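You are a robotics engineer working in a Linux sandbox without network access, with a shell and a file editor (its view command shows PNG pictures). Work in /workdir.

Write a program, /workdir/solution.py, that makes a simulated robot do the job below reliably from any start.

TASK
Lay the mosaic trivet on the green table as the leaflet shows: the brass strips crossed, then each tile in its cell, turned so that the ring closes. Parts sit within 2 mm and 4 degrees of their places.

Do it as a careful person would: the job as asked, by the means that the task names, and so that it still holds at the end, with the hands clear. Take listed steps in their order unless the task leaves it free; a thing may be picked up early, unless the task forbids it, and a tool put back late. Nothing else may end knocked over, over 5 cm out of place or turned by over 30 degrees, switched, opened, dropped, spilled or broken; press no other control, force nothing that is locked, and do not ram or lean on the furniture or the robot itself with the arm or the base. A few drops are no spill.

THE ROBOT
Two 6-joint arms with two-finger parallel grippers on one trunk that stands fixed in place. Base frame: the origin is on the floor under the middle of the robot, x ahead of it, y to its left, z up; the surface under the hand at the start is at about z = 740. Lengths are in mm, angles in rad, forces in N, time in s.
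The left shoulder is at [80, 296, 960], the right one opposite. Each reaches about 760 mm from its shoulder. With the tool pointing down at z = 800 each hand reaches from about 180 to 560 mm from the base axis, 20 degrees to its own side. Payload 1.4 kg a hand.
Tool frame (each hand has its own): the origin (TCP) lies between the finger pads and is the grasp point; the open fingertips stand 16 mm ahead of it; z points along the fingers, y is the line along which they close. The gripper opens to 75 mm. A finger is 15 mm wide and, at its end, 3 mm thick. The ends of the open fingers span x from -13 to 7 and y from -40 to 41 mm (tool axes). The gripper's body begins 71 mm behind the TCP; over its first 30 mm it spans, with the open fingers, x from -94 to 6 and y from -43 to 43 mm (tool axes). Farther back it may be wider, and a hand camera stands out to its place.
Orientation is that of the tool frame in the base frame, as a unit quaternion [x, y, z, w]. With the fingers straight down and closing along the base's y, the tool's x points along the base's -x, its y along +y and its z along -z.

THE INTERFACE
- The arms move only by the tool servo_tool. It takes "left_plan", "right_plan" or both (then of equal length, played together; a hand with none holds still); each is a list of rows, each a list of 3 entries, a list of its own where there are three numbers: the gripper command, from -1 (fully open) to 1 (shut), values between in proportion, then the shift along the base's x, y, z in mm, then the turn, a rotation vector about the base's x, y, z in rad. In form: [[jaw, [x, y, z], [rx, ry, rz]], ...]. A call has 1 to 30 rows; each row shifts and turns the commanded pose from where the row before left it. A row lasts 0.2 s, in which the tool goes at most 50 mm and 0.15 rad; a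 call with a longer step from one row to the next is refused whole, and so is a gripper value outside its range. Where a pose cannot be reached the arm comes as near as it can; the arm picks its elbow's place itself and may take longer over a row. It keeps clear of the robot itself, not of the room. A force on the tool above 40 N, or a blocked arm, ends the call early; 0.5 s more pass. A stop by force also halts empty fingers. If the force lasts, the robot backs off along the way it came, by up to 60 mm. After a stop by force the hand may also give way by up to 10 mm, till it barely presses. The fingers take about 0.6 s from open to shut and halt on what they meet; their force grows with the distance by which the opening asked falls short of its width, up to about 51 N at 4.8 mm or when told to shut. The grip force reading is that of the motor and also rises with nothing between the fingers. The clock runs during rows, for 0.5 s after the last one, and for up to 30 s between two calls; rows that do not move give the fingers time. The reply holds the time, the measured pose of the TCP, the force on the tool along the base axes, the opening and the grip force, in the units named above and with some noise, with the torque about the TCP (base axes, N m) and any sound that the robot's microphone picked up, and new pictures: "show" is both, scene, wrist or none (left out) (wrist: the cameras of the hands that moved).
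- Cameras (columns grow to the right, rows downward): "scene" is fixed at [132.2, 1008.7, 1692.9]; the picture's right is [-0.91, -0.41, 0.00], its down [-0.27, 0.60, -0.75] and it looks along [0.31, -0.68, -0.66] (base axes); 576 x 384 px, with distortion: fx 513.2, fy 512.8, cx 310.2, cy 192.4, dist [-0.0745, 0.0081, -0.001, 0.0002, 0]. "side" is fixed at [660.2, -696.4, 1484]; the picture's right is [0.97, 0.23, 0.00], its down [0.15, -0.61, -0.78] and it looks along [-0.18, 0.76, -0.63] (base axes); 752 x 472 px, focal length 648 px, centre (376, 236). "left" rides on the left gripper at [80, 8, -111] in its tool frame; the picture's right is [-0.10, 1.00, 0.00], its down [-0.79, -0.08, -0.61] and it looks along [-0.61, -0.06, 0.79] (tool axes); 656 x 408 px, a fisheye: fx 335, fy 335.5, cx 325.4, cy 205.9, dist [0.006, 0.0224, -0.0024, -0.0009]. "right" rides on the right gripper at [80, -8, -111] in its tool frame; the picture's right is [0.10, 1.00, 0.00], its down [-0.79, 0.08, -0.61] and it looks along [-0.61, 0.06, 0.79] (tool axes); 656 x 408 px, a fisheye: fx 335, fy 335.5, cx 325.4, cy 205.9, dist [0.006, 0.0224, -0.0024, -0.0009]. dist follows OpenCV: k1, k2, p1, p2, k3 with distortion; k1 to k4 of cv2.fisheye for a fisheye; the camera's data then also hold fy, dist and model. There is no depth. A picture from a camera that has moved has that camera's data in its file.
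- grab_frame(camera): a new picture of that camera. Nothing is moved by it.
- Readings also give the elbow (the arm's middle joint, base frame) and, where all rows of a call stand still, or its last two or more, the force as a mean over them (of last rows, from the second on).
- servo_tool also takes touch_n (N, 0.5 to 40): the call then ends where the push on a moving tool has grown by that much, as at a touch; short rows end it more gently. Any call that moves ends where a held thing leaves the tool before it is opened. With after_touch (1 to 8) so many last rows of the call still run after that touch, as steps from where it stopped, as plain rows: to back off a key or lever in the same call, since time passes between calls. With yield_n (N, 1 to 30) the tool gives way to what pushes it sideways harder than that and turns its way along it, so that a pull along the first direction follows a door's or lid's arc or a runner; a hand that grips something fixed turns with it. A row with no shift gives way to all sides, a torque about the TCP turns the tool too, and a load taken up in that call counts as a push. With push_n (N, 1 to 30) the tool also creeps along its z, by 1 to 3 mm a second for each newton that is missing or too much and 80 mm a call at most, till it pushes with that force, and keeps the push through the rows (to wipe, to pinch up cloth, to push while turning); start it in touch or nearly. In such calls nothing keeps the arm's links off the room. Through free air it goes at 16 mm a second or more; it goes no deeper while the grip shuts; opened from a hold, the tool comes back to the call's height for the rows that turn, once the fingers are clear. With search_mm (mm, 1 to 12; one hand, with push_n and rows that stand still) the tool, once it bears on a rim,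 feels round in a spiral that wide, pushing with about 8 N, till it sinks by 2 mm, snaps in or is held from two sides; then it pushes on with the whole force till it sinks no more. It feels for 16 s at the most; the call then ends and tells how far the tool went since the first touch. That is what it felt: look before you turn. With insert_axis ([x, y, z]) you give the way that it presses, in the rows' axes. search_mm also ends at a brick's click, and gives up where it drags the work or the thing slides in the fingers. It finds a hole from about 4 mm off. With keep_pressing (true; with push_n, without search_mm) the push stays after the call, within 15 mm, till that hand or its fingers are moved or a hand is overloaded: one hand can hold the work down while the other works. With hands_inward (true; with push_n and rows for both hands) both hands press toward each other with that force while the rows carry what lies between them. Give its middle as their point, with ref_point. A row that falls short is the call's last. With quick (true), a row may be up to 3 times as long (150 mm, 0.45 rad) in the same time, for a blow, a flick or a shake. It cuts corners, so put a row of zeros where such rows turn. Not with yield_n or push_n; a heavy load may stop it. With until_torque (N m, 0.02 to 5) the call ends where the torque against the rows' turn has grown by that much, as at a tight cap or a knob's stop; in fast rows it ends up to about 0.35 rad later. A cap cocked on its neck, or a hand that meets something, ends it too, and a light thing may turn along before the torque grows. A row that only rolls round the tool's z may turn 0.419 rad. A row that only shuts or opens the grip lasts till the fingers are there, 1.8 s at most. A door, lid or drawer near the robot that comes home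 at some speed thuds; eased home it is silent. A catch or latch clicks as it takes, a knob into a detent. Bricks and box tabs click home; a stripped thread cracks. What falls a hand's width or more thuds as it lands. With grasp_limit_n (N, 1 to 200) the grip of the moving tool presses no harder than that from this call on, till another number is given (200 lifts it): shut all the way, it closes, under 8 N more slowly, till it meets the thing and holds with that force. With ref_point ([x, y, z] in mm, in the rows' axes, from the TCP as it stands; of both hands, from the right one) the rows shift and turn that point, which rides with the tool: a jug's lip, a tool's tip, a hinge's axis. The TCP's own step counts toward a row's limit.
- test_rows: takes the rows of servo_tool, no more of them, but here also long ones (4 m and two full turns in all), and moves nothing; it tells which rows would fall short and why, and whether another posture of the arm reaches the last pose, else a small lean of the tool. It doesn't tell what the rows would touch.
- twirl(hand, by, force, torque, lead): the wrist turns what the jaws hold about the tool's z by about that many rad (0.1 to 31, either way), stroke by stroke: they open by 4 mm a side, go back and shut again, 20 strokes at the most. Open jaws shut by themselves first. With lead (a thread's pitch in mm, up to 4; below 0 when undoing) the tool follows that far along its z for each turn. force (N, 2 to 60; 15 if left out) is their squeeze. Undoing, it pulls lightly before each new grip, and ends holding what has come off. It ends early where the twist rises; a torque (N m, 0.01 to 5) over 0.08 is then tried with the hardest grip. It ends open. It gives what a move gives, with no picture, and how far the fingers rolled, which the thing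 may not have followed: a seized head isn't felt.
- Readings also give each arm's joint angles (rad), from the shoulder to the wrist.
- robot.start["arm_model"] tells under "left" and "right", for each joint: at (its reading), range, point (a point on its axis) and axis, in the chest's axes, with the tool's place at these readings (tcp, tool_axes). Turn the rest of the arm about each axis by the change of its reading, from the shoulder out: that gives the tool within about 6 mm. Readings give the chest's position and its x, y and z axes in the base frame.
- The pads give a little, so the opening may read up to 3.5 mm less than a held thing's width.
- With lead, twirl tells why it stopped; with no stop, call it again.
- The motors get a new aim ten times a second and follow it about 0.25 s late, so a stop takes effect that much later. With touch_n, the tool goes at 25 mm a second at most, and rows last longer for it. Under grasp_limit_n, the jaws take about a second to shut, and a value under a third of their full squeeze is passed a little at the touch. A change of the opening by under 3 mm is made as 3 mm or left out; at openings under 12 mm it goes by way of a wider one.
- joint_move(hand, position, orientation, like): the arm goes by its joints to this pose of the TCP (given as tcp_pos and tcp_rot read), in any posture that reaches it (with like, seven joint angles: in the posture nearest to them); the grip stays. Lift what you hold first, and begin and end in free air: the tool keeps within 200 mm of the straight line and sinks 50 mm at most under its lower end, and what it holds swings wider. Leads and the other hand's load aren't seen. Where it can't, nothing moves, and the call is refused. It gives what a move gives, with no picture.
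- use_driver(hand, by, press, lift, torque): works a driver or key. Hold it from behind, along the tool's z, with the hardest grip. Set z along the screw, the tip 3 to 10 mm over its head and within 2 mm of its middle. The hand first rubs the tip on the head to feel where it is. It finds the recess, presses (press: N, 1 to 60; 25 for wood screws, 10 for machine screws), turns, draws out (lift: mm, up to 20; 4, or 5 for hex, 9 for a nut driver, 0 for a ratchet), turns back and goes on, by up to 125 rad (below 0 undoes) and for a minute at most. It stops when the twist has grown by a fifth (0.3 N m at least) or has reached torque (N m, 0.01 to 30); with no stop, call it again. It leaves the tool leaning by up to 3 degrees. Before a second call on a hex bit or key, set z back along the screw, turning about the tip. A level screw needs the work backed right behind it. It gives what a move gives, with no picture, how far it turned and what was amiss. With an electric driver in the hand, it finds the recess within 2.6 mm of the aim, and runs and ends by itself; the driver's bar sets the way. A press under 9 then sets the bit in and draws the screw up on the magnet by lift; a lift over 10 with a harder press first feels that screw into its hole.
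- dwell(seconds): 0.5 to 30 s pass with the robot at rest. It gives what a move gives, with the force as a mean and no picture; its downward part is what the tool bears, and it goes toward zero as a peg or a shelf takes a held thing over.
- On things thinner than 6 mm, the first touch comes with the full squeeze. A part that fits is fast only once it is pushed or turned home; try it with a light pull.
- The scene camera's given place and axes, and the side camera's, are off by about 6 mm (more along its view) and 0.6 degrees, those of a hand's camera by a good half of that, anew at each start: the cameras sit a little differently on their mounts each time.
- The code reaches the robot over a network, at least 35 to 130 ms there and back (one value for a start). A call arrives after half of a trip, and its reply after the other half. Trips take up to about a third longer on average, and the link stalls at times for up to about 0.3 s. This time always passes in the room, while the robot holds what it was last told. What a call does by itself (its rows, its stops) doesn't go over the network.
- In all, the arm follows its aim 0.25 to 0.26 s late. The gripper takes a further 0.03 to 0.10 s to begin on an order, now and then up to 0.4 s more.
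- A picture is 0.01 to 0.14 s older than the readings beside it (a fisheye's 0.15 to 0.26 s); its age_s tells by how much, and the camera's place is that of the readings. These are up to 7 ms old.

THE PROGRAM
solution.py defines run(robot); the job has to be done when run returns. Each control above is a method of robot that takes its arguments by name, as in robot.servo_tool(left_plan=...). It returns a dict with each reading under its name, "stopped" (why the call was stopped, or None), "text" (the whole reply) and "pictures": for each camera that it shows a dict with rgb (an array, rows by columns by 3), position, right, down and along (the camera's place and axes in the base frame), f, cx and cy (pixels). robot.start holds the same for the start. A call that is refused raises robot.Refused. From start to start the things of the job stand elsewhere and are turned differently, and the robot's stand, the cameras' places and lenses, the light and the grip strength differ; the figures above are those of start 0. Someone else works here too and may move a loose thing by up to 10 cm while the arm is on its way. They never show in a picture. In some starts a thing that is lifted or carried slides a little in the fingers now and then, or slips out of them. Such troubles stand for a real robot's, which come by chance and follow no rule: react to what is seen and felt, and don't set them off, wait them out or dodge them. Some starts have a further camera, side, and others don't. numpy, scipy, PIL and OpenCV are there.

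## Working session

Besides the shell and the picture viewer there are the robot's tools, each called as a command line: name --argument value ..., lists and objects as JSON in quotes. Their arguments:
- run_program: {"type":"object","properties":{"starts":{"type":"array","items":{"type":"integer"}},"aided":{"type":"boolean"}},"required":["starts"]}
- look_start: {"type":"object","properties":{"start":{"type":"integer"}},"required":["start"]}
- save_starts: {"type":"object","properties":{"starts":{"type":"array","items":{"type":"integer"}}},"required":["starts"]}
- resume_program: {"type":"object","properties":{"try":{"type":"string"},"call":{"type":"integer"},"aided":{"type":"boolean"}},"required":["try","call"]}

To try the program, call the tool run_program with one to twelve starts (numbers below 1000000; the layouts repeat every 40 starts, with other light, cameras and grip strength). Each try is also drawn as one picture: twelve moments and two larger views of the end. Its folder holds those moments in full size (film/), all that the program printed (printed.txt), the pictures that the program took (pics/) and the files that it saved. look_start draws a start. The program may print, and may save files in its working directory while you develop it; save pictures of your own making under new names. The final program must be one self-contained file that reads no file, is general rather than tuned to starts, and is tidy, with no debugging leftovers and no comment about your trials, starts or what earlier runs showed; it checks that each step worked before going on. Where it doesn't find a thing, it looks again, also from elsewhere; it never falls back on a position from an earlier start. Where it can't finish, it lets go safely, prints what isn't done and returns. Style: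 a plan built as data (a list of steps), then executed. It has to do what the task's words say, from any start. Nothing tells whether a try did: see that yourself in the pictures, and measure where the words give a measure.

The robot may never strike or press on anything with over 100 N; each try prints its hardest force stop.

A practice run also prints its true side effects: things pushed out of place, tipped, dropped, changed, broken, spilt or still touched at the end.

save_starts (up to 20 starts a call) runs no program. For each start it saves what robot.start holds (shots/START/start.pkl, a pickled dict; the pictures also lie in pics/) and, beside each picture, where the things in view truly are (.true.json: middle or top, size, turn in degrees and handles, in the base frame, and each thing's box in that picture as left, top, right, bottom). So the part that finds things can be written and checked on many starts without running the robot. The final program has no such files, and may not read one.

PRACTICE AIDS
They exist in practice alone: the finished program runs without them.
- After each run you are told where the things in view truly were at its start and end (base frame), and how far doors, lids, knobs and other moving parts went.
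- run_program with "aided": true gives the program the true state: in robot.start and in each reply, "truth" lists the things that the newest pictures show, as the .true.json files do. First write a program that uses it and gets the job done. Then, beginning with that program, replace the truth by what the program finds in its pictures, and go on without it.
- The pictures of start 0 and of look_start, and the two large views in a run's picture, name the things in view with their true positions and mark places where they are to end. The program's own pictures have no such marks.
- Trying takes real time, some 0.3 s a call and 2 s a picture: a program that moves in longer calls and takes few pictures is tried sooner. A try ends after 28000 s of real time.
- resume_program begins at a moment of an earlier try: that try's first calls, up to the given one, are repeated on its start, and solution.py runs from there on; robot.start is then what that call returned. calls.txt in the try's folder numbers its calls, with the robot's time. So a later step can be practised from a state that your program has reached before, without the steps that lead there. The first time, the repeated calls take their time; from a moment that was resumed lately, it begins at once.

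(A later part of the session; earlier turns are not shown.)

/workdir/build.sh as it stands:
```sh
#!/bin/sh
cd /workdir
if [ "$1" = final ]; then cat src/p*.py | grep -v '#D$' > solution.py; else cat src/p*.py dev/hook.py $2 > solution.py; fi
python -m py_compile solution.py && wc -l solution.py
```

```bash
cd /workdir; cat src/p5_planner.py src/p6_motion.py
```

```text
# ---------------------------------------------------------------------------- choosing grasps

LEANS = (-15, 0, 10, 20, 28, 35, 41, 46, 50, 53)
HOVER = 40.0
ARM_BEAM = pose((0, 0, 795)), np.array([192.0, 500.0, 50.0])

# A pinch lies so far back from the part's middle, with the jaws so wide, and may be askew by
# some degrees, which reaches farther. Only an exact pinch tells how the part sits in the fingers.
Pinch = namedtuple("Pinch", "back width askew exact cost")
TILE_PINCHES = (Pinch(0, 64, 0, True, 0), Pinch(12, 64, 0, True, 1),
                *(Pinch(17, 75, askew, False, 2 + abs(askew) / 12) for askew in (0, -12, 12, -24, 24)))
STANDING_PINCHES = (Pinch(14, 26, 0, True, 0), Pinch(50, 26, 0, True, 1.5),
                    *(Pinch(50, 15, askew, False, 2 + abs(askew) / 10) for askew in (-15, 15, -30, 30)))
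FLAT_PINCHES = (Pinch(0, 30, 0, True, 0), Pinch(50, 30, 0, False, 2),
                *(Pinch(0, 36, askew, False, 5) for askew in (-25, 25)))

# The tool's pose in the part's axes is twist @ hold before the fingers close, and hold after.
Grasp = namedtuple("Grasp", "arm hold twist width exact")
Move = namedtuple("Move", "cost grasp goal")


class Trouble(Exception):
    """A step didn't go as meant."""


def hand_points(width):
    """Points on the outside of the fingers, the gripper's body, the camera and the wrist."""
    finger = np.array([(6.3, 2.6, 16), (-5.3, 2.6, 16), (6.3, 5, 2), (-18, 2, 2), (6.3, 7.5, -11),
                       (-30, 2, -11), (6.4, 16, -31), (6.4, 24, -51), (-55, 2, -40)]) + (0, width / 2, 0)
    body = [(6, 43, -71), (-45, 43, -71), (-94, 43, -71), (-94, 14, -71), (45, 25, -100), (92, 22, -104),
            (35, 40, -167)]
    one = np.vstack([finger, body])
    return np.vstack([one, one * (1, -1, 1)])


def part_points(part):
    return np.array(list(product(np.linspace(-1, 1, 5), (-1, 1), (-1, 1)))) * part.half


def box_gaps(box, points):
    return (np.abs(apply(inverse(box[0]), points)) - box[1]).max(1)


def extent(part, direction):
    """The part's size along a direction given in its own axes."""
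    return 2 * np.abs(direction[:3]) @ part.half


def grasp_pose(height, back, lean):
    """The tool with the lowest corner of its fingertips at this height."""
    middle = height + 5.8 * abs(np.sin(np.radians(lean)))
    return hand_pose((-back, 0, middle), 0, lean) @ pose((-0.5, 0, -FINGERTIP[2]))


def grasps(part, arms):
    """All ways to take hold of the part as it lies, each as a move that goes nowhere yet."""
    if isinstance(part, Tile):
        pinches, quarters, axis, height = TILE_PINCHES, range(4), UP, 0.0
    elif part.flat:
        pinches, quarters, axis, height = FLAT_PINCHES, (0, 2), UP, -STRIP_HALF[1]
    else:
        pinches, quarters, axis, height = STANDING_PINCHES, (0, 2), AHEAD, -2.0
    for arm, pinch, quarter, lean in product(arms, pinches, quarters, LEANS):
        side = uppermost(part.pose) @ spin(quarter * np.pi / 2)
        # A leaning finger has to stay between the strips that cross the one it holds.
        back = pinch.back - (0.4 * max(lean - 15, 0) if pinch is STANDING_PINCHES[0] else 0)
        twist = side @ spin(np.radians(pinch.askew), axis) @ inverse(side)
        yield Move(pinch.cost + ((lean - 15) / 20) ** 2,
                   Grasp(arm, side @ grasp_pose(height, back, lean), twist, pinch.width, pinch.exact), None)


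def cheapest(moves):
    return sorted((move for move in moves if move.cost < np.inf), key=lambda move: move.cost)


def best_of_each_arm(moves):
    return list({move.grasp.arm: move for move in moves[::-1]}.values())


class Planner:
    """Chooses arms, grasps and paths by what the arms can reach and what is in the way."""

    def __init__(self, world):
        self.world = world
        self.troubled = []

    @staticmethod
    def strain(arm, tool):
        """A cost that rises near the ends of the joints' ranges and is endless out of reach."""
        if tool[2, 2] > -0.3:
            return np.inf
        joints, miss = arm.solve(tool)
        if miss > 1:
            return np.inf
        room = np.minimum(joints - arm.limits[0], arm.limits[1] - joints)
        margins = np.where(np.arange(6) == ELBOW, 0.5, 0.2)
        return (7 * np.sum(np.maximum(1 - room / margins, 0) ** 2)
                + 0.6 * (joints[4] - np.pi / 2) ** 2 + 0.05 * joints[5] ** 2)

    def crowding(self, tool, width, boxes):
        """A cost that rises as the hand, leaning a little more than meant, comes near anything."""
        local = hand_points(width)
        points = apply(tool @ pose(FINGERTIP) @ spin(0.05, LEFT) @ pose(-FINGERTIP), local)
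        flat, tall = self.world.clutter.gaps(points, self.world.table)
        for box in boxes:
            flat = np.minimum(flat, box_gaps(box, points))
        tall = np.minimum(tall, box_gaps(ARM_BEAM, points))
        behind = FINGERTIP[2] - local[:, 2]
        flat = np.where(behind > 0, np.minimum(flat, points[:, 2] - self.world.table), flat)
        margins = 3 + 0.14 * behind
        return ((np.where(behind > 40, 12, 2) * np.clip(1 - flat / margins, 0, 3) ** 2).max()
                + 6 * np.clip(1 - tall / (margins + 12), 0, 3).max() ** 2)

    def cost(self, arm, tool, width, boxes):
        """What it costs to bring the hand down to this pose."""
        strain = self.strain(arm, tool)
        if strain < np.inf:
            strain = max(strain, self.strain(arm, pose(UP * HOVER) @ tool))
        if strain == np.inf:
            return strain
        again = sum(other is arm and np.linalg.norm(step_between(where, tool) / np.repeat([80, 0.5], 3)) < 1
                    for other, where in self.troubled)
        return strain + self.crowding(tool, width, boxes) + 3 * again

    def picking(self, part, moves, where):
        """The moves with the cost added of picking the part up there, cheapest first."""
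        boxes = self.world.boxes(part)
        return cheapest(Move(cost + self.cost(grasp.arm, where @ grasp.twist @ grasp.hold, grasp.width, boxes),
                             grasp, goal) for cost, grasp, goal in moves)

    def placing(self, part, moves, goals, weight=1):
        """The moves taken on to each of their arm's goals, cheapest first."""
        boxes = self.world.boxes(part)
        return cheapest(Move(cost + weight * self.cost(grasp.arm, goal @ grasp.hold,
                                                       extent(part, grasp.hold[:, 1]), boxes), grasp, goal)
                        for cost, grasp, _ in moves for goal in goals[grasp.arm])

    def route(self, part, goals):
        """The next move toward the goals that each arm has, and whether it gets there or only to a better grasp."""
        ways = list(grasps(part, self.world.arms.values()))
        exact = [move for move in ways if move.grasp.exact]
        picks = self.picking(part, exact, part.pose)
        level = np.abs(part.pose[2, :3]).max() > 0.9995 or isinstance(part, Tile)
        direct = self.placing(part, picks, goals, 2)[:1] if level else []
        if direct and direct[0].cost < 6:
            return direct[0], True
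        if not picks or picks[0].cost > 3:
            picks = cheapest(picks + self.picking(part, [move for move in ways if not move.grasp.exact], part.pose))
        spots = dict.fromkeys(goals, self.free_spots(part))
        finishes = best_of_each_arm(self.placing(part, exact, goals, 2))
        staged = []
        for first in best_of_each_arm(picks):
            for stop in self.placing(part, [first], spots)[:12]:
                staged += [stop._replace(cost=stop.cost + second.cost + 2)
                           for second in self.picking(part, finishes, stop.goal)]
        best = min(direct + staged, key=lambda move: move.cost, default=None)
        if best is None:
            raise Trouble(f"the {part.name} is out of reach")
        return best, any(best is move for move in direct)

    def free_spots(self, part):
        """Poses for the part on bare table within easy reach."""
        world, spots = self.world, []
        boxes, lying = world.boxes(part), inverse(uppermost(part.pose))
        for x, y, yaw in product(range(270, 420, 35), range(-240, 241, 60), range(0, 360, 30)):
            where = pose((x, y, world.table + extent(part, lying[2]) / 2)) @ spin(np.radians(yaw)) @ lying
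            points = apply(where, part_points(part))
            room = min([world.clutter.to_covered[world.clutter.grid.index(points)].min()]
                       + [(np.abs(apply(inverse(other), points)) - half)[:, :2].max(1).min() for other, half in boxes])
            spots.append((min(room, 45) - 0.03 * np.hypot(x - 330, y - np.clip(part.pose[1, 3], -120, 120)), where))
        return [where for _, where in sorted(spots, key=lambda spot: -spot[0])[:72]]

    def resting_place(self, arm):
        """Where the arm can set down what it holds."""
        part, hold = arm.held, inverse(arm.grip)
        part.pose = hand_pose((300, 0, 0), 0, 20) @ arm.grip
        part.pose[:3, 3] = arm.tool[:3, 3]
        moves = self.placing(part, [Move(0, Grasp(arm, hold, np.eye(4), 0, False), None)],
                             {arm: self.free_spots(part)})
        if not moves:
            raise Trouble(f"there is no room to set the {part.name} down")
        return moves[0].goal

    def viewpoints(self, place, headings, best_lean):
        """Arms and poses from which a place is seen along the headings (degrees, cost), best first and unlike."""
        boxes, looks = self.world.boxes(), []
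        for arm, (yaw, extra), lean, distance in product(self.world.arms.values(), headings,
                                                         (-15, 0, 15, 30, 42), (185, 240)):
            sight = apply(arm.mount, distance * np.array([0, -np.sin(0.3), np.cos(0.3)]))
            tool = hand_pose(place, yaw, lean) @ pose(-sight)
            strain = self.strain(arm, tool)
            if strain < np.inf and not hidden_by([ARM_BEAM], (tool @ arm.mount)[:3, 3], (place - 30 * AHEAD)[None])[0]:
                looks.append((strain + self.crowding(tool, OPEN, boxes) + extra + ((lean - best_lean) / 25) ** 2
                              + (distance - 185) / 40 + np.linalg.norm((tool - arm.tool)[:3, 3]) / 300, yaw, arm, tool))
        looks.sort(key=lambda look: look[0])
        while looks and looks[0][0] < 15:
            _, yaw, arm, tool = looks[0]
            yield arm, tool
            looks = [look for look in looks if np.cos(np.radians(look[1] - yaw)) < 0.85]

    def views_of(self, part):
        """Viewpoints for a part: a strip from its side, a tile from above."""
        if isinstance(part, Tile):
            return self.viewpoints(part.pose[:3, 3], [(yaw, 0) for yaw in range(-120, 121, 40)], 5)
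        along = np.degrees(heading(part.pose))
        return self.viewpoints(part.pose[:3, 3], [(along + side * (90 + off), (off / 30) ** 2)
                                                  for side in (-1, 1) for off in (0, -25, 25, -45, 45)],
                               0 if part.flat else 28)

    def path(self, arm, goal):
        """Joint angles along a way to the goal that stays low, but clear of everything."""
        world, start = self.world, arm.tool_at(arm.joints)
        end = arm.solve(goal)[0]
        count = int(max(np.linalg.norm(goal[:3, 3] - start[:3, 3]) / 45, np.abs(end - arm.joints).max() / 0.25)) + 1
        if count == 1:
            return [end]
        local = hand_points(arm.width)
        if arm.held:
            local = np.vstack([local, apply(arm.grip, part_points(arm.held))])
        stations = []
        for share in np.linspace(0, 1, count + 1):
            seed = arm.joints + share * (end - arm.joints)
            tool = pose(start[:3, 3] + share * (goal - start)[:3, 3], arm.tool_at(seed)[:3, :3])
            points = apply(tool, local)
            near_tall = world.clutter.to_tall[world.clutter.grid.index(points)] < 25
            floor = world.table + np.where(near_tall, Clutter.tall + 20, 48)
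            stations.append((seed, tool, max((floor - points[:, 2]).max(), 0)))
        lifts = ndimage.maximum_filter1d([lift for _, _, lift in stations], 3)
        return [arm.solve(pose(UP * lift) @ tool, seed)[0] for (seed, tool, _), lift in zip(stations, lifts)] + [end]


# ---------------------------------------------------------------------------- moving

# A swing of each joint's command that just overcomes its friction.
TREMOR = np.array([0.011, 0.027, -0.020, 0.013, 0.014, 0.015])


class Motion:
    """Moves the arms, allowing for their soft and sticky joints, and takes their pictures."""

    def __init__(self, robot, world, planner):
        self.robot, self.world, self.planner = robot, world, planner

    def play(self, paths, stride=40.0, rest=0, show="none"):
        """Send each arm's command through its joint angles, then rest for some rows."""
        plans = {arm: arm.rows_through(aims, stride) for arm, aims in paths.items()}
        length = max(map(len, plans.values())) + rest
        for arm, rows in plans.items():
            rows += [[arm.jaw, [0, 0, 0], [0, 0, 0]]] * (length - len(rows))
        for first in range(0, length, 30):
            reply = self.robot.servo_tool(show=show if first + 30 >= length else "none", **{
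                f"{arm.hand}_plan": rows[first:first + 30] for arm, rows in plans.items()})
            for arm in self.world.arms.values():
                arm.read(reply)
            if reply["stopped"]:
                for arm in paths:
                    arm.aim, arm.adrift = arm.joints, True
                raise Trouble(reply["stopped"])
        return reply

    def pictures(self, arms):
        return self.play({arm: [] for arm in arms}, rest=1, show="wrist")["pictures"]

    def look(self, arm):
        return arm.view(self.pictures([arm])[arm.hand], arm.joints)

    def set_jaws(self, arm, width):
        jaw = 1 - 2 * width / OPEN
        if jaw != arm.jaw:
            arm.jaw = jaw
            self.play({arm: []}, rest=1)

    def park(self, arm):
        goal = hand_pose((270, 380 * arm.side, self.world.table + 200), 10 * arm.side, 0)
        if np.linalg.norm(arm.tool[:3, 3] - goal[:3, 3]) > 40:
            self.play({arm: self.planner.path(arm, goal)})

    def travel(self, arm, goal, alone=True):
        """A long move, with the other arm out of the way."""
        for other in self.world.arms.values():
            if alone and other is not arm:
                self.park(other)
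        arm.correction, arm.sag, arm.settlings = np.eye(4), arm.sag / 2, 0
        self.play({arm: [joints + arm.sag for joints in self.planner.path(arm, goal)]}, 30.0 if arm.held else 48.0)

    def glide(self, arm, legs, tail):
        """Go through nearby poses (rows, pose) with a tremor that keeps the joints from sticking."""
        aims = [arm.aim]
        for rows, target in legs:
            aims += list(np.linspace(aims[-1], arm.joints_for(target) + arm.sag, rows + 1)[1:])
        sizes = np.r_[np.ones(len(aims) - 1), np.linspace(1, 0, tail)]
        aims = aims[1:] + aims[-1:] * tail
        self.play({arm: [aim + TREMOR * size * (-1) ** row for row, (aim, size) in enumerate(zip(aims, sizes))]})
        dbg("      glide", (1000 * (arm.joints + arm.sag - aims[-1])).round(), world_step(target, arm.tool)[:3].round(1), (1000 * arm.sag).round(), level=2)  #D

    def settle(self, arm, target):
        """Come to rest at a pose in free air, learning how far the joints hang behind their command."""
        rows = int(np.linalg.norm(world_step(arm.tool, target) * (1, 1, 1, 100, 100, 100)) / 7) + 1
        self.glide(arm, [(rows, target)], 12)
        arm.settlings += 1
        arm.sag = np.clip(arm.sag + (arm.joints_for(target) - arm.joints) / (arm.settlings + 0.8), -0.05, 0.05)

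    def regain(self, arm):
        """Find out, in free air, where a stop has left the arm's command."""
        arm.sag = np.zeros(6)
        self.play({arm: [arm.aim + TREMOR * size * (-1) ** row for row, size in enumerate(np.linspace(1, 0, 12))]})
        arm.aim, arm.adrift = arm.joints, False

    def relax(self, arm):
        """Stop pushing."""
        self.play({arm: [arm.joints + arm.sag]}, 10.0)

    def rise(self, arm, height, way=UP):
        """Go straight up, or straight along the given way."""
        goal = arm.joints_for(pose(way * height) @ arm.tool)
        friction = np.sign(goal - arm.joints) * np.minimum(np.abs(goal - arm.joints), 0.45 * np.abs(TREMOR))
        self.play({arm: [arm.joints + arm.sag + friction, goal + arm.sag + friction]}, 8.0)
```

```bash
cd /workdir; cat src/p7_job.py; cat dev/hook.py; cat tr.sh
```

```text
# ---------------------------------------------------------------------------- doing the job

# Where the left hand looks from: x, y, height over the table, yaw and lean. The right mirrors it.
SURVEY = ((280, 340, 180, 0, -17), (440, 350, 180, 0, 0), (560, 300, 160, -10, 20),
          (540, 90, 160, -20, 22), (420, 70, 170, -10, 2), (270, 90, 170, -20, -12))
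HANDOVER = (420.0, 0.0, 130.0)
SURVEY_SHIFTS = ((0, 0, 0), (-25, -35, 22), (15, 40, -22))

# A part goes in tilted, so that one corner or end leads. A leg of its way takes some rows and
# ends with the lead so far short of its place, so deep under the rim and so far aside, and with
# the part so tilted and so turned about the lead (degrees). Aims beyond a contact press on it.
Leg = namedtuple("Leg", "rows short depth aside tilt swing")
Way = namedtuple("Way", "hover catch home aim proud release")
STRIP_WAY = Way(Leg(0, 2.5, -5, 0, 3.5, 0),
                (Leg(3, 2.5, 3, 0, 3.5, 0), Leg(2, 2.5, 5, 3, 3.5, 0), Leg(4, 2.5, 6, -3, 3.5, 0),
                 Leg(2, 2.5, 7, 0, 3.5, 0)),
                (Leg(3, -4, 9, 0, 3.5, 0), Leg(2, -6, 10, 2.5, 3.5, 0), Leg(4, -6, 11, -2.5, 3.5, 0),
                 Leg(3, -6, 12, 0, 1, 0), Leg(3, -6, 13, 0, 0, 2), Leg(6, -6, 14, 0, 0, -2),
                 Leg(3, -3, 16, 0, 0, 0)),
                (1.6, 1.3, 4, 0.8), 2.5, 14.0)
TILE_WAY = Way(Leg(0, 2.5, -5, 0, 4.5, 0),
               (Leg(5, 2.5, 7, 0, 4.5, 0),),
               (Leg(4, -5, 8, 0, 4.5, 0), Leg(2, -5, 9, 0, 3.5, 2), Leg(4, -5, 10, 0, 2, -2),
                Leg(3, -3, 13, 0, 0, 0)),
               (2.0, 2.0, 4.5, 1.0), 7.0, 53.0)


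def strip_doubt(along, across, height, pitch, yaw):
    return np.diag(np.r_[along, across, height, np.radians([0.1, pitch, yaw])] ** 2)


class Job:
    def __init__(self, robot):
        self.world = World(robot.start)
        self.planner = Planner(self.world)
        self.motion = Motion(robot, self.world, self.planner)
        self.arms = list(self.world.arms.values())
        self.surveys = 0
        self.sure = False

    # ---- looking

    def survey(self):
        """Look over the whole table, each time from other places, for the frame and every loose part."""
        world, taken = self.world, []
        ahead, aside, swing = SURVEY_SHIFTS[self.surveys % len(SURVEY_SHIFTS)]
        self.surveys += 1
        for arm in self.arms:
            self.motion.set_jaws(arm, OPEN)
        for stations in zip(SURVEY, SURVEY[::-1]):
            self.motion.play({arm: self.planner.path(arm, hand_pose(
                (x + ahead, (y + aside) * arm.side, world.table + height), (yaw + swing) * arm.side, lean))
                for arm, (x, y, height, yaw, lean) in zip(self.arms, stations)})
            pictures = self.motion.pictures(self.arms)
            taken += [(arm, arm.joints, pictures[arm.hand]) for arm in self.arms]
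        if world.frame.pose is None:
            for arm in self.arms:
                arm.find_mount([picture for owner, _, picture in taken if owner is arm])
        shots = [(arm, joints, arm.view(picture, joints)) for arm, joints, picture in taken]
        if not world.find_frame(shots):
            raise Trouble("the frame wasn't found")
        world.find_parts([view for _, _, view in shots])
        dbg_world(world)  #D

    def looks_at(self, part, count):
        """Pictures of a part from some unlike viewpoints, taken as they are asked for."""
        for arm, tool in islice(self.planner.views_of(part), count):
            self.motion.set_jaws(arm, OPEN)
            self.motion.travel(arm, tool)
            yield arm, self.motion.look(arm)

    def sight_frame(self, arm, view):
        """Find the frame in a close picture, which tells where the hand truly is."""
        boxes = [(part.pose, part.half) for part in self.world.loose_parts()]
        if arm.held:
            boxes.append((arm.tool @ arm.grip, arm.held.half))
        found = any(self.world.sight_frame(arm, arm.joints, view, boxes, doubt)
                    for doubt in (spread(0.3, 0.01, 0.1, 0.01), spread(8, 0.01, 4, 0.01)))
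        if found:
            arm.correction = view.eye @ inverse(arm.tool_at(arm.joints) @ arm.mount)
        return found

    def sight_part(self, view, part, doubt):
        """Find a part near where it is thought to lie. Tells whether it was there."""
        boxes = self.world.boxes(part)
        seen = fit(view, part, part.pose, in_axes(doubt, inverse(uppermost(part.pose))[:3, :3]), boxes)
        show(view, part, seen, boxes, part.name)  #D
        dbg("    part sup %.2f vis %.2f" % (seen.support, seen.visible), dbg_step(part.pose, seen.pose, levelled(part.pose) @ uppermost(part.pose)))  #D
        if seen.support > 0.5 and seen.visible > 0.25:
            part.pose = seen.pose
            return True
        return False

    def sight_held(self, arm):
        """See how the part sits in the fingers and where they are over the frame."""
        arm.correction = np.eye(4)
        view, part = self.motion.look(arm), arm.held
        self.check_grip(arm)
        doubts = ((spread(2, 2, 1), spread(5, 7, 2)) if isinstance(part, Tile)
                  else (strip_doubt(3, 0.7, 0.5, 0.3, 0.7), strip_doubt(8, 1, 2, 2, 1)))
        for doubt, least in zip(doubts, (0.7, 0.6)):
            seen = fit(view, part, arm.tool @ arm.grip, doubt)
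            show(view, part, seen, (), "held")  #D
            dbg("    held sup %.2f vis %.2f" % (seen.support, seen.visible), dbg_step(arm.tool @ arm.grip, seen.pose))  #D
            if seen.support > least:
                arm.grip = inverse(arm.tool) @ seen.pose
                break
        if not self.sight_frame(arm, view):
            raise Trouble("the frame isn't where it was")

    def inspect_strip(self, strip):
        """Look at a strip from its side, to see how it lies and where its notches are."""
        for _, view in self.looks_at(strip, 3):
            boxes = self.world.boxes(strip)
            seen, other = (strip_fit(view, strip.pose, self.world.table, boxes, flat)
                           for flat in (strip.flat, not strip.flat))
            dbg("    side", "%.2f %.2f" % (seen.support, other.support))  #D
            seen = other if other.support > seen.support + 0.15 else seen
            show(view, strip, seen, boxes, "side")  #D
            evidence = notch_evidence(view, seen.pose)
            dbg("    side sup %.2f vis %.2f notch %.2f" % (seen.support, seen.visible, evidence), seen.pose[:3, 3], np.degrees(seen.pose[2, :2]))  #D
            if seen.support > 0.65 and seen.visible > 0.5 and abs(evidence) > 0.6:
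                strip.pose = levelled(seen.pose) if abs(seen.pose[2, 0]) < 0.045 else seen.pose
                strip.pose = strip.pose @ spin(0 if evidence > 0 else np.pi, AHEAD)
                strip.inspected = True
                return
        raise Trouble("a strip isn't where it was")

    def inspect_tile(self, tile):
        """Find a tile that lies only roughly where it is thought to."""
        for _, view in self.looks_at(tile, 2):
            rough, tile.pose = tile.pose, None
            self.world.find_tiles([view], 0)
            if tile.pose is not None:
                return
            tile.pose = rough
        raise Trouble(f"the {tile.name} isn't where it was")

    def shows_seated(self, view, part, seat):
        where, tile = self.world.frame.pose @ seat, isinstance(part, Tile)
        boxes = [box for box in self.world.boxes(part) if not np.allclose(box[0], where)]
        seen = fit(view, part, where, spread(0.6, 3, 0.8, 3) if tile else strip_doubt(0.6, 0.6, 3, 2, 0.3), boxes)
        show(view, part, seen, boxes, "seat")  #D
        off = apply(inverse(where) @ seen.pose, part_points(part)) - part_points(part)
        dbg("    SEAT sup %.2f vis %.2f" % (seen.support, seen.visible), dbg_step(where, seen.pose, self.world.frame.pose), np.abs(off).max(0))  #D
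        return seen.support > 0.55 and seen.visible > 0.3 and np.abs(off).max() < 2.3

    def confirm(self, part, seat):
        """Whether the part is in its seat, as seen from up to three sides."""
        seen, part.pose = part.pose, self.world.frame.pose @ seat
        if any(self.sight_frame(arm, view) and self.shows_seated(view, part, seat)
               for arm, view in self.looks_at(part, 3)):
            return True
        part.pose = seen
        return False

    # ---- picking up and setting down

    def align(self, arm, target, point, within):
        """Settle till a point that rides with the tool is near enough along, across, in height and in yaw."""
        across = target[:3, 1] * (1, 1, 0)
        for attempt in range(6):
            miss = (arm.tool @ point - target @ point)[:3] @ np.c_[np.cross(across, UP), across, UP]
            miss = np.r_[miss, np.degrees(world_step(target, arm.tool)[5])]
            dbg("    align", miss.round(1))  #D
            if np.abs(miss / within).max() < 1 + 0.15 * attempt:
                return
            self.motion.settle(arm, target)
        raise Trouble("the hand doesn't get to its place")

    def check_grip(self, arm, slack=0.0):
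        excess = arm.width - extent(arm.held, arm.grip[1])
        if not -3.6 - slack < excess < 1.8 + slack or arm.width < 0.6:
            part, arm.held = arm.held, None
            raise Trouble(f"the {part.name} isn't between the fingers")

    def touch_down(self, arm, target):
        """Lower the fingertips onto whatever is under them, which is thought to be at the target."""
        for beyond in (7, 14):
            self.motion.glide(arm, [(6, pose(-UP * beyond) @ target)], 4)
            short = (arm.tool @ pose(FINGERTIP) - target @ pose(FINGERTIP))[2, 3]
            dbg("    touch %.1f" % short)  #D
            if short > 3 - beyond:
                break
        return short

    def pick(self, part, grasp):
        motion, arm, tile = self.motion, grasp.arm, isinstance(part, Tile)
        tips = np.r_[0, 0, FINGERTIP[2], 1]

        def tool(lift=0.0):
            return pose(UP * lift) @ part.pose @ grasp.twist @ grasp.hold

        motion.set_jaws(arm, grasp.width)
        motion.travel(arm, pose(unit(tool()[:3, 0] * (1, 1, 0)) * (0 if tile else 30)) @ tool(HOVER))
        if not self.sight_part(motion.look(arm), part, spread(8, 2, 6, 4) if tile else strip_doubt(3, 5, 1.5, 0.7, 3)):
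            raise Trouble(f"the {part.name} isn't where it was")
        motion.play({arm: [arm.joints_for(tool(22)) + arm.sag]}, 15.0)
        if tile:
            motion.settle(arm, tool(1))
            self.sight_part(motion.look(arm), part, spread(2, 1, 2))
            self.align(arm, tool(), tips, (4, 3, 1.8, 2.5))
        elif grasp.exact and not part.flat and abs(part.pose[2, 0]) < 0.045:
            part.pose = pose(UP * self.touch_down(arm, tool(-3))) @ part.pose
            self.sight_part(motion.look(arm), part, strip_doubt(4, 2, 0.4, 0.7, 1))
            self.align(arm, tool(), tips, (3, 1.5, 2, 1.2))
        else:
            motion.settle(arm, tool(8))
            self.sight_part(motion.look(arm), part, strip_doubt(3, 2, 1, 0.7, 1))
            self.align(arm, tool(8), tips, (5, 2, 5, 2))
            motion.glide(arm, [(6, tool(-6))], 4)
        motion.set_jaws(arm, 0)
        dbg("    width", arm.width)  #D
        grip = inverse(grasp.hold)
        slip = step_between(grip, inverse(arm.tool) @ part.pose @ grasp.twist)
        closing = np.tile(np.abs(grasp.hold[:3, 1]) > 0.5, 2)
        arm.held, arm.grip = part, stepped(grip, slip * (closing ^ [True, True, True, False, False, False]))
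        self.check_grip(arm, 0 if grasp.exact else 14)
        motion.rise(arm, 34)

    def let_go(self, arm, width):
        self.motion.relax(arm)
        arm.held.pose, arm.held = arm.tool @ arm.grip, None
        self.motion.set_jaws(arm, width)
        self.motion.rise(arm, 30)

    def set_down(self, arm, goal):
        part = arm.held
        self.motion.travel(arm, pose(UP * 20) @ goal @ inverse(arm.grip))
        self.motion.glide(arm, [(8, pose(UP * -7) @ goal @ inverse(arm.grip))], 5)
        self.let_go(arm, min(arm.width + 15, OPEN))
        part.pose = levelled(part.pose)
        part.pose[2, 3] = goal[2, 3]

    def take(self, part, goals):
        """Pick the part up for one of the goals and give the move, or else only bring it to a better place."""
        move, final = self.planner.route(part, goals)
        dbg("  move", part.name, move.grasp.arm.hand, "cost %.1f" % move.cost, final, "lean %.0f" % np.degrees(np.arcsin(-(part.pose @ move.grasp.hold)[2, 0])), "back %.0f" % np.linalg.norm(apply(move.grasp.hold, (0, 0, 16))[:2]), "twist %.0f" % np.degrees(np.linalg.norm(turn_vector(move.grasp.twist[:3, :3]))), "from", part.pose[:2, 3].round(), "to", move.goal[:2, 3].round())  #D
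        self.pick(part, move.grasp)
        if final:
            return move
        self.set_down(move.grasp.arm, move.goal)
        if isinstance(part, Strip):
            part.inspected = False
        elif not move.grasp.exact:
            self.inspect_tile(part)
        return None

    # ---- turning strips over

    def stand_up(self, strip, seat):
        """Stand a flat strip on edge, the way up that the seat needs, by passing it from hand to hand."""
        place = pose((*HANDOVER[:2], self.world.table + HANDOVER[2]))
        goals = {arm: [place @ spin(arm.side * np.pi / 4, AHEAD) @ spin(about) @ inverse(uppermost(seat))
                       for about in (0, np.pi)] for arm in self.arms}
        move = self.take(strip, goals)
        if move is None:
            return
        motion, giver = self.motion, move.grasp.arm
        taker = next(arm for arm in self.arms if arm is not giver)
        motion.travel(giver, move.goal @ inverse(giver.grip))
        motion.settle(giver, move.goal @ inverse(giver.grip))
        strip.pose = giver.tool @ giver.grip
        side = uppermost(seat) @ spin(0 if strip.pose[0, 0] > 0 else np.pi)

        def tool(depth):
            return strip.pose @ side @ grasp_pose(STRIP_HALF[2] - depth, 50, 10)

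        def finds_strip(depth):
            motion.set_jaws(taker, 30)
            motion.settle(taker, tool(depth))
            motion.set_jaws(taker, 0)
            dbg("    probe", depth, taker.width, giver.width, dbg_step(tool(depth), taker.tool))  #D
            return taker.width > 0.6

        motion.set_jaws(taker, 30)
        motion.travel(taker, tool(-50), alone=False)
        motion.look(taker)  #D
        first = next((depth for depth in range(-6, 20, 4) if finds_strip(depth)), None)
        if first is None or not finds_strip(first + 4):
            motion.rise(taker, 60, -taker.tool[:3, 2])
            raise Trouble("the other hand doesn't find the strip")
        giver.held, taker.held = None, strip
        taker.grip = inverse(side @ grasp_pose(-2, 50, 10))
        motion.set_jaws(giver, 30)
        motion.rise(giver, 60, -giver.tool[:3, 2])
        self.check_grip(taker)
        self.set_down(taker, self.planner.resting_place(taker))
        strip.inspected = False

    def lay_flat(self, strip):
        """Tip over a strip that stands the wrong way up."""
        tipped = pose((0, 0, 3)) @ spin(np.pi / 4, AHEAD)
        spots = [spot @ uppermost(spot) @ tipped @ inverse(uppermost(spot))
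                 for spot in self.planner.free_spots(strip)[:24]]
        move = self.take(strip, dict.fromkeys(self.arms, spots))
        if move:
            self.set_down(move.grasp.arm, move.goal)
            strip.inspected = False

    # ---- putting in

    def leading_corner(self, arm, seat):
        """The direction, in the frame's axes, of the end or corner that goes in first: one that the camera sees."""
        lead = np.round(unit((seat @ inverse(arm.grip))[:3, 0] * (1, 1, 0)))
        if isinstance(arm.held, Strip):
            return lead
        sideways = np.cross(UP, lead)
        beside = [np.linalg.norm((other.seat - seat)[:3, 3] - PITCH * sideways) < 9 for other in self.world.frame.parts]
        return lead - sideways if any(beside) else lead + sideways

    def insert(self, arm, seat):
        """Lower the part's lead into its seat, push it against the sides there, and then all of it down."""
        frame, motion, part = self.world.frame, self.motion, arm.held
        way = TILE_WAY if isinstance(part, Tile) else STRIP_WAY
        lead = self.leading_corner(arm, seat)
        corner = seat[:3, 3] + lead * part.half[0] - UP * part.half[2]
        leading = inverse(seat) @ np.r_[corner, 1]

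        def tool(leg):
            place = corner - lead * leg.short + np.cross(UP, lead) * leg.aside + UP * (WALL_HEIGHT - leg.depth)
            axes = turn(UP * np.radians(leg.swing)) @ turn(np.cross(UP, lead) * np.radians(leg.tilt))
            return frame.pose @ pose(place, axes) @ pose(-corner) @ seat @ inverse(arm.grip)

        def follow(legs, tail):
            motion.glide(arm, [(leg.rows, tool(leg)) for leg in legs], tail)
            where = inverse(frame.pose) @ arm.tool @ arm.grip
            dbg("    went lead", ((where @ leading)[:3] - corner).round(1), dbg_step(seat, where, np.eye(4)), lead[:2], arm.width)  #D
            return where

        motion.travel(arm, tool(way.hover._replace(depth=-20)))
        for _ in range(4):
            self.sight_held(arm)
            motion.settle(arm, tool(way.hover))
            self.sight_frame(arm, motion.look(arm))
            self.align(arm, tool(way.hover), arm.grip @ leading, way.aim)
            if (follow(way.catch, 3) @ leading)[2] < WALL_HEIGHT - 1.8:
                if (follow(way.home, 4) - seat)[2, 3] < way.proud:
                    return self.let_go(arm, way.release)
            self.motion.look(arm)  #D
            motion.rise(arm, 22)
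        raise Trouble(f"the {part.name} doesn't go in")

    def lay(self, part, seats):
        """Move a part toward one of its seats. Tells whether it is in."""
        frame = self.world.frame
        move = self.take(part, dict.fromkeys(self.arms, [frame.pose @ seat for seat in seats]))
        if move is None:
            return False
        arm, seat = move.grasp.arm, min(seats, key=lambda seat: np.abs(frame.pose @ seat - move.goal).sum())
        self.insert(arm, seat)
        view = self.motion.look(arm) if isinstance(part, Tile) else None
        if not (view and self.sight_frame(arm, view) and self.shows_seated(view, part, seat)
                or self.confirm(part, seat)):
            raise Trouble(f"the {part.name} isn't in its seat")
        frame.take_in(part, seat)
        return True

    def already_in(self, part, seats):
        """Whether a part that was taken for loose is in one of its seats after all."""
        frame = self.world.frame
        for seat in seats:
            off = step_between(frame.pose @ seat, part.pose)
            if np.linalg.norm(off[:3]) < 10 and np.linalg.norm(off[3:]) < 0.15 and self.confirm(part, seat):
                frame.take_in(part, seat)
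                return True
        return False

    def choose_strip(self, seat):
        """The nearest strip that stands the right way up, else a flat one, else any."""
        middle = (self.world.frame.pose @ seat)[:3, 3]
        loose = sorted((part for part in self.world.loose_parts() if isinstance(part, Strip)),
                       key=lambda strip: np.linalg.norm(strip.pose[:3, 3] - middle))
        for strip in loose:
            if not strip.inspected:
                self.inspect_strip(strip)
            if strip.pose[2, 2] * seat[2, 2] > 0.7:
                return strip
        if len(loose) + len(self.world.frame.parts) < 4 and not any(strip.flat for strip in loose):
            raise Trouble("a strip wasn't found")
        return max(loose, key=lambda strip: strip.flat)

    def lay_strip(self, seat):
        seats = [seat, seat @ spin(np.pi)]
        for _ in range(MOVES):
            strip = self.choose_strip(seat)
            if strip.flat:
                self.stand_up(strip, seat)
            elif strip.pose[2, 2] * seat[2, 2] < 0:
                self.lay_flat(strip)
            elif self.already_in(strip, seats) or self.lay(strip, seats):
                return
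        raise Trouble("no strip gets to the seat")

    def lay_tile(self, colour):
        tile = self.world.tiles[colour]
        if tile.pose is None:
            raise Trouble(f"the {tile.name} wasn't found")
        seats = [tile.home @ spin(quarter * np.pi / 2) for quarter in range(4 if tile.pattern == "centre" else 1)]
        if not (self.already_in(tile, seats) or any(self.lay(tile, seats) for _ in range(MOVES))):
            raise Trouble(f"the {tile.name} doesn't get to its seat")

    # ---- going through the plan

    def free_hands(self):
        """Lift the hands off whatever they touch, and set down what they hold on bare table."""
        for arm in self.arms:
            if arm.held and arm.width < 0.6:
                arm.held = None
            if not arm.held:
                self.motion.set_jaws(arm, min(arm.width + 14, OPEN))
            if arm.tool[2, 3] < self.world.table + 80:
                self.motion.rise(arm, 50 if arm.adrift else 35)
            if arm.adrift:
                self.motion.regain(arm)
        for arm in self.arms:
            if arm.held:
                self.set_down(arm, self.planner.resting_place(arm))

    def attempt(self, step):
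        """Do a step, starting afresh from a new look at the table after any trouble."""
        for _ in range(ATTEMPTS):
            try:
                if not self.sure:
                    self.free_hands()
                    self.survey()
                    self.sure = True
                step.action(self, step.subject)
                return True
            except Trouble as trouble:
                print(f"{step.name}: {trouble}")
                dbg("TROUBLE", trouble)  #D
                self.planner.troubled += [(arm, arm.tool) for arm in self.arms]
                self.sure = False
        return False

    def leave(self):
        for _ in range(3):
            try:
                self.free_hands()
                for arm in self.arms:
                    self.motion.park(arm)
                return
            except Trouble as trouble:
                print(f"clearing the hands: {trouble}")


# ---------------------------------------------------------------------------- the plan

# A step that is needed has to be done before any later one can be.
Step = namedtuple("Step", "name action subject needed")
NOTCHES_UP = pose((0, 0, STRIP_HALF[2])) @ spin(np.pi / 2)
NOTCHES_DOWN = pose((0, 0, STRIP_HALF[2])) @ spin(np.pi, AHEAD)
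ATTEMPTS, MOVES = 5, 7

PLAN = [
    Step("lower strip near the handle", Job.lay_strip, pose(AHEAD * PITCH / 2) @ NOTCHES_UP, True),
    Step("lower strip far from the handle", Job.lay_strip, pose(-AHEAD * PITCH / 2) @ NOTCHES_UP, True),
    Step("upper strip on the left", Job.lay_strip, pose(LEFT * PITCH / 2) @ NOTCHES_DOWN, True),
    Step("upper strip on the right", Job.lay_strip, pose(-LEFT * PITCH / 2) @ NOTCHES_DOWN, True),
    *(Step(f"{colour} tile", Job.lay_tile, colour, False)
      for colour in ("black", "purple", "teal", "red", "orange", "brown", "yellow", "green", "blue")),
]


def run(robot):
    job, undone = Job(robot), []
    for index, step in enumerate(PLAN):
        dbg("STEP", step.name)  #D
        if not job.attempt(step):
            undone += PLAN[index:] if step.needed else [step]
            if step.needed:
                break
    job.leave()
    print("Not done: " + ", ".join(step.name for step in undone) if undone else "The trivet is laid.")


# ======================= development hook
import pickle as _pickle, traceback as _tb, time as _time, os as _os
np.set_printoptions(suppress=True, linewidth=200, precision=1)
_LOG, _LINES, _SHOW, _FITS = [], [], None, []
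def dbg(*a, level=1):
    line = "%3d " % (len(_LOG) - 1) + " ".join(str(x) for x in a)
    _LINES.append(line)
    if level == 0: print(line)
def dbg_step(a, b, axes=None):
    s = world_step(a, b)
    R = (a if axes is None else axes)[:3, :3]
    return "%s %s" % ((s[:3] @ R).round(1), np.degrees(s[3:] @ R).round(1))
def dbg_world(w):
    dbg("strips", [t.pose[:3, 3].round().tolist() for t in w.strips])
    dbg("tiles", {c: t.pose[:3, 3].round().tolist() if t.pose is not None else None for c, t in w.tiles.items()})
    dbg("errors", [(a.errors * np.r_[[1000] * 6, 1, 1, 1]).round() for a in w.arms.values()])
def show(view, body, seen, boxes, name):
    shape = outline(view, body, seen.pose, boxes)
    if len(shape.pixels):
        o, f = nearest_edges(view, shape, 1.5)
        _FITS.append((len(_LOG) - 1, name, shape.pixels.astype(np.float32), f & (np.abs(o) < .9)))
class _Logged:
    def __init__(s, robot):
        s.robot, s.start, s.Refused = robot, robot.start, robot.Refused
        s.note("start", {}, robot.start)
    def note(s, name, k, r):
        r = dict(r)
        r["pictures"] = {c: {**p, "rgb": cv2.imencode(".png", np.asarray(p["rgb"]), [cv2.IMWRITE_PNG_COMPRESSION, 1])[1]} for c, p in (r.get("pictures") or {}).items()}
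        _LOG.append((name, k, r))
    def __getattr__(s, name):
        def call(**k):
            r = getattr(s.robot, name)(**k)
            for p in (r.get("pictures") or {}).values(): p["_n"] = len(_LOG)
            s.note(name, k, r)
            if r.get("stopped"): dbg("STOPPED", r["stopped"][:150], level=0)
            for key in r:
                if "sound" in key or "heard" in key: dbg("SOUND", r[key], level=0)
            return r
        return call
_run = run
def run(robot):
    t0 = _time.process_time()
    try:
        _run(_Logged(robot))
    except Exception:
        print(_tb.format_exc()[-700:]); _LINES.append(_tb.format_exc())
    finally:
        print("calls", len(_LOG), "pictures", sum(len(l[2]["pictures"]) for l in _LOG), "cpu %.0f" % (_time.process_time() - t0))
        open("trace.txt", "w").write("\n".join(_LINES) + "\n")
        _pickle.dump(_LOG, open("log.pkl", "wb")); _pickle.dump(_FITS, open("fits.pkl", "wb")); _pickle.dump(_FITARGS, open("fitargs.pkl", "wb"))
_FITARGS = []
def dbg_fit(view, body, expected, covariance, boxes, best):
    import sys as _s
    kind = ("frame", [(getattr(p, "colour", None), p.seat) for p in body.parts]) if isinstance(body, Frame) else ("tile", body.colour) if isinstance(body, Tile) else ("strip", None) if isinstance(body, Strip) else None
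    f = _s._getframe(2); names = [f.f_code.co_name, f.f_back and f.f_back.f_code.co_name]
    if kind and getattr(view, "origin", None): _FITARGS.append(dict(origin=view.origin, eye=view.eye.copy(), kind=kind, expected=expected, cov=covariance, boxes=list(boxes), by=names, best=tuple(best)))
_view0 = Arm.view
def _view(self, picture, joints):
    v = _view0(self, picture, joints); v.origin = (picture.get("_n"), self.hand, self.mount, self.width); return v
Arm.view = _view
#!/bin/sh
# tr.sh run from to [grep -v pattern]
d=$(ls -d /workdir/runs/$1* | tail -1)
awk -v a=${2:-0} -v b=${3:-9999} '$1+0>=a && $1+0<=b && $1 ~ /^[0-9]+$/' $d/trace.txt | grep -Ev "${4:-zzzz}" | sed 's/  */ /g; s/\. / /g; s/\.\]/]/g; s/\[ /[/g' | cut -c1-200
```

```bash
cd /workdir; ./build.sh; cp -r src /tmp/src_017
```

```text
1906 solution.py
```

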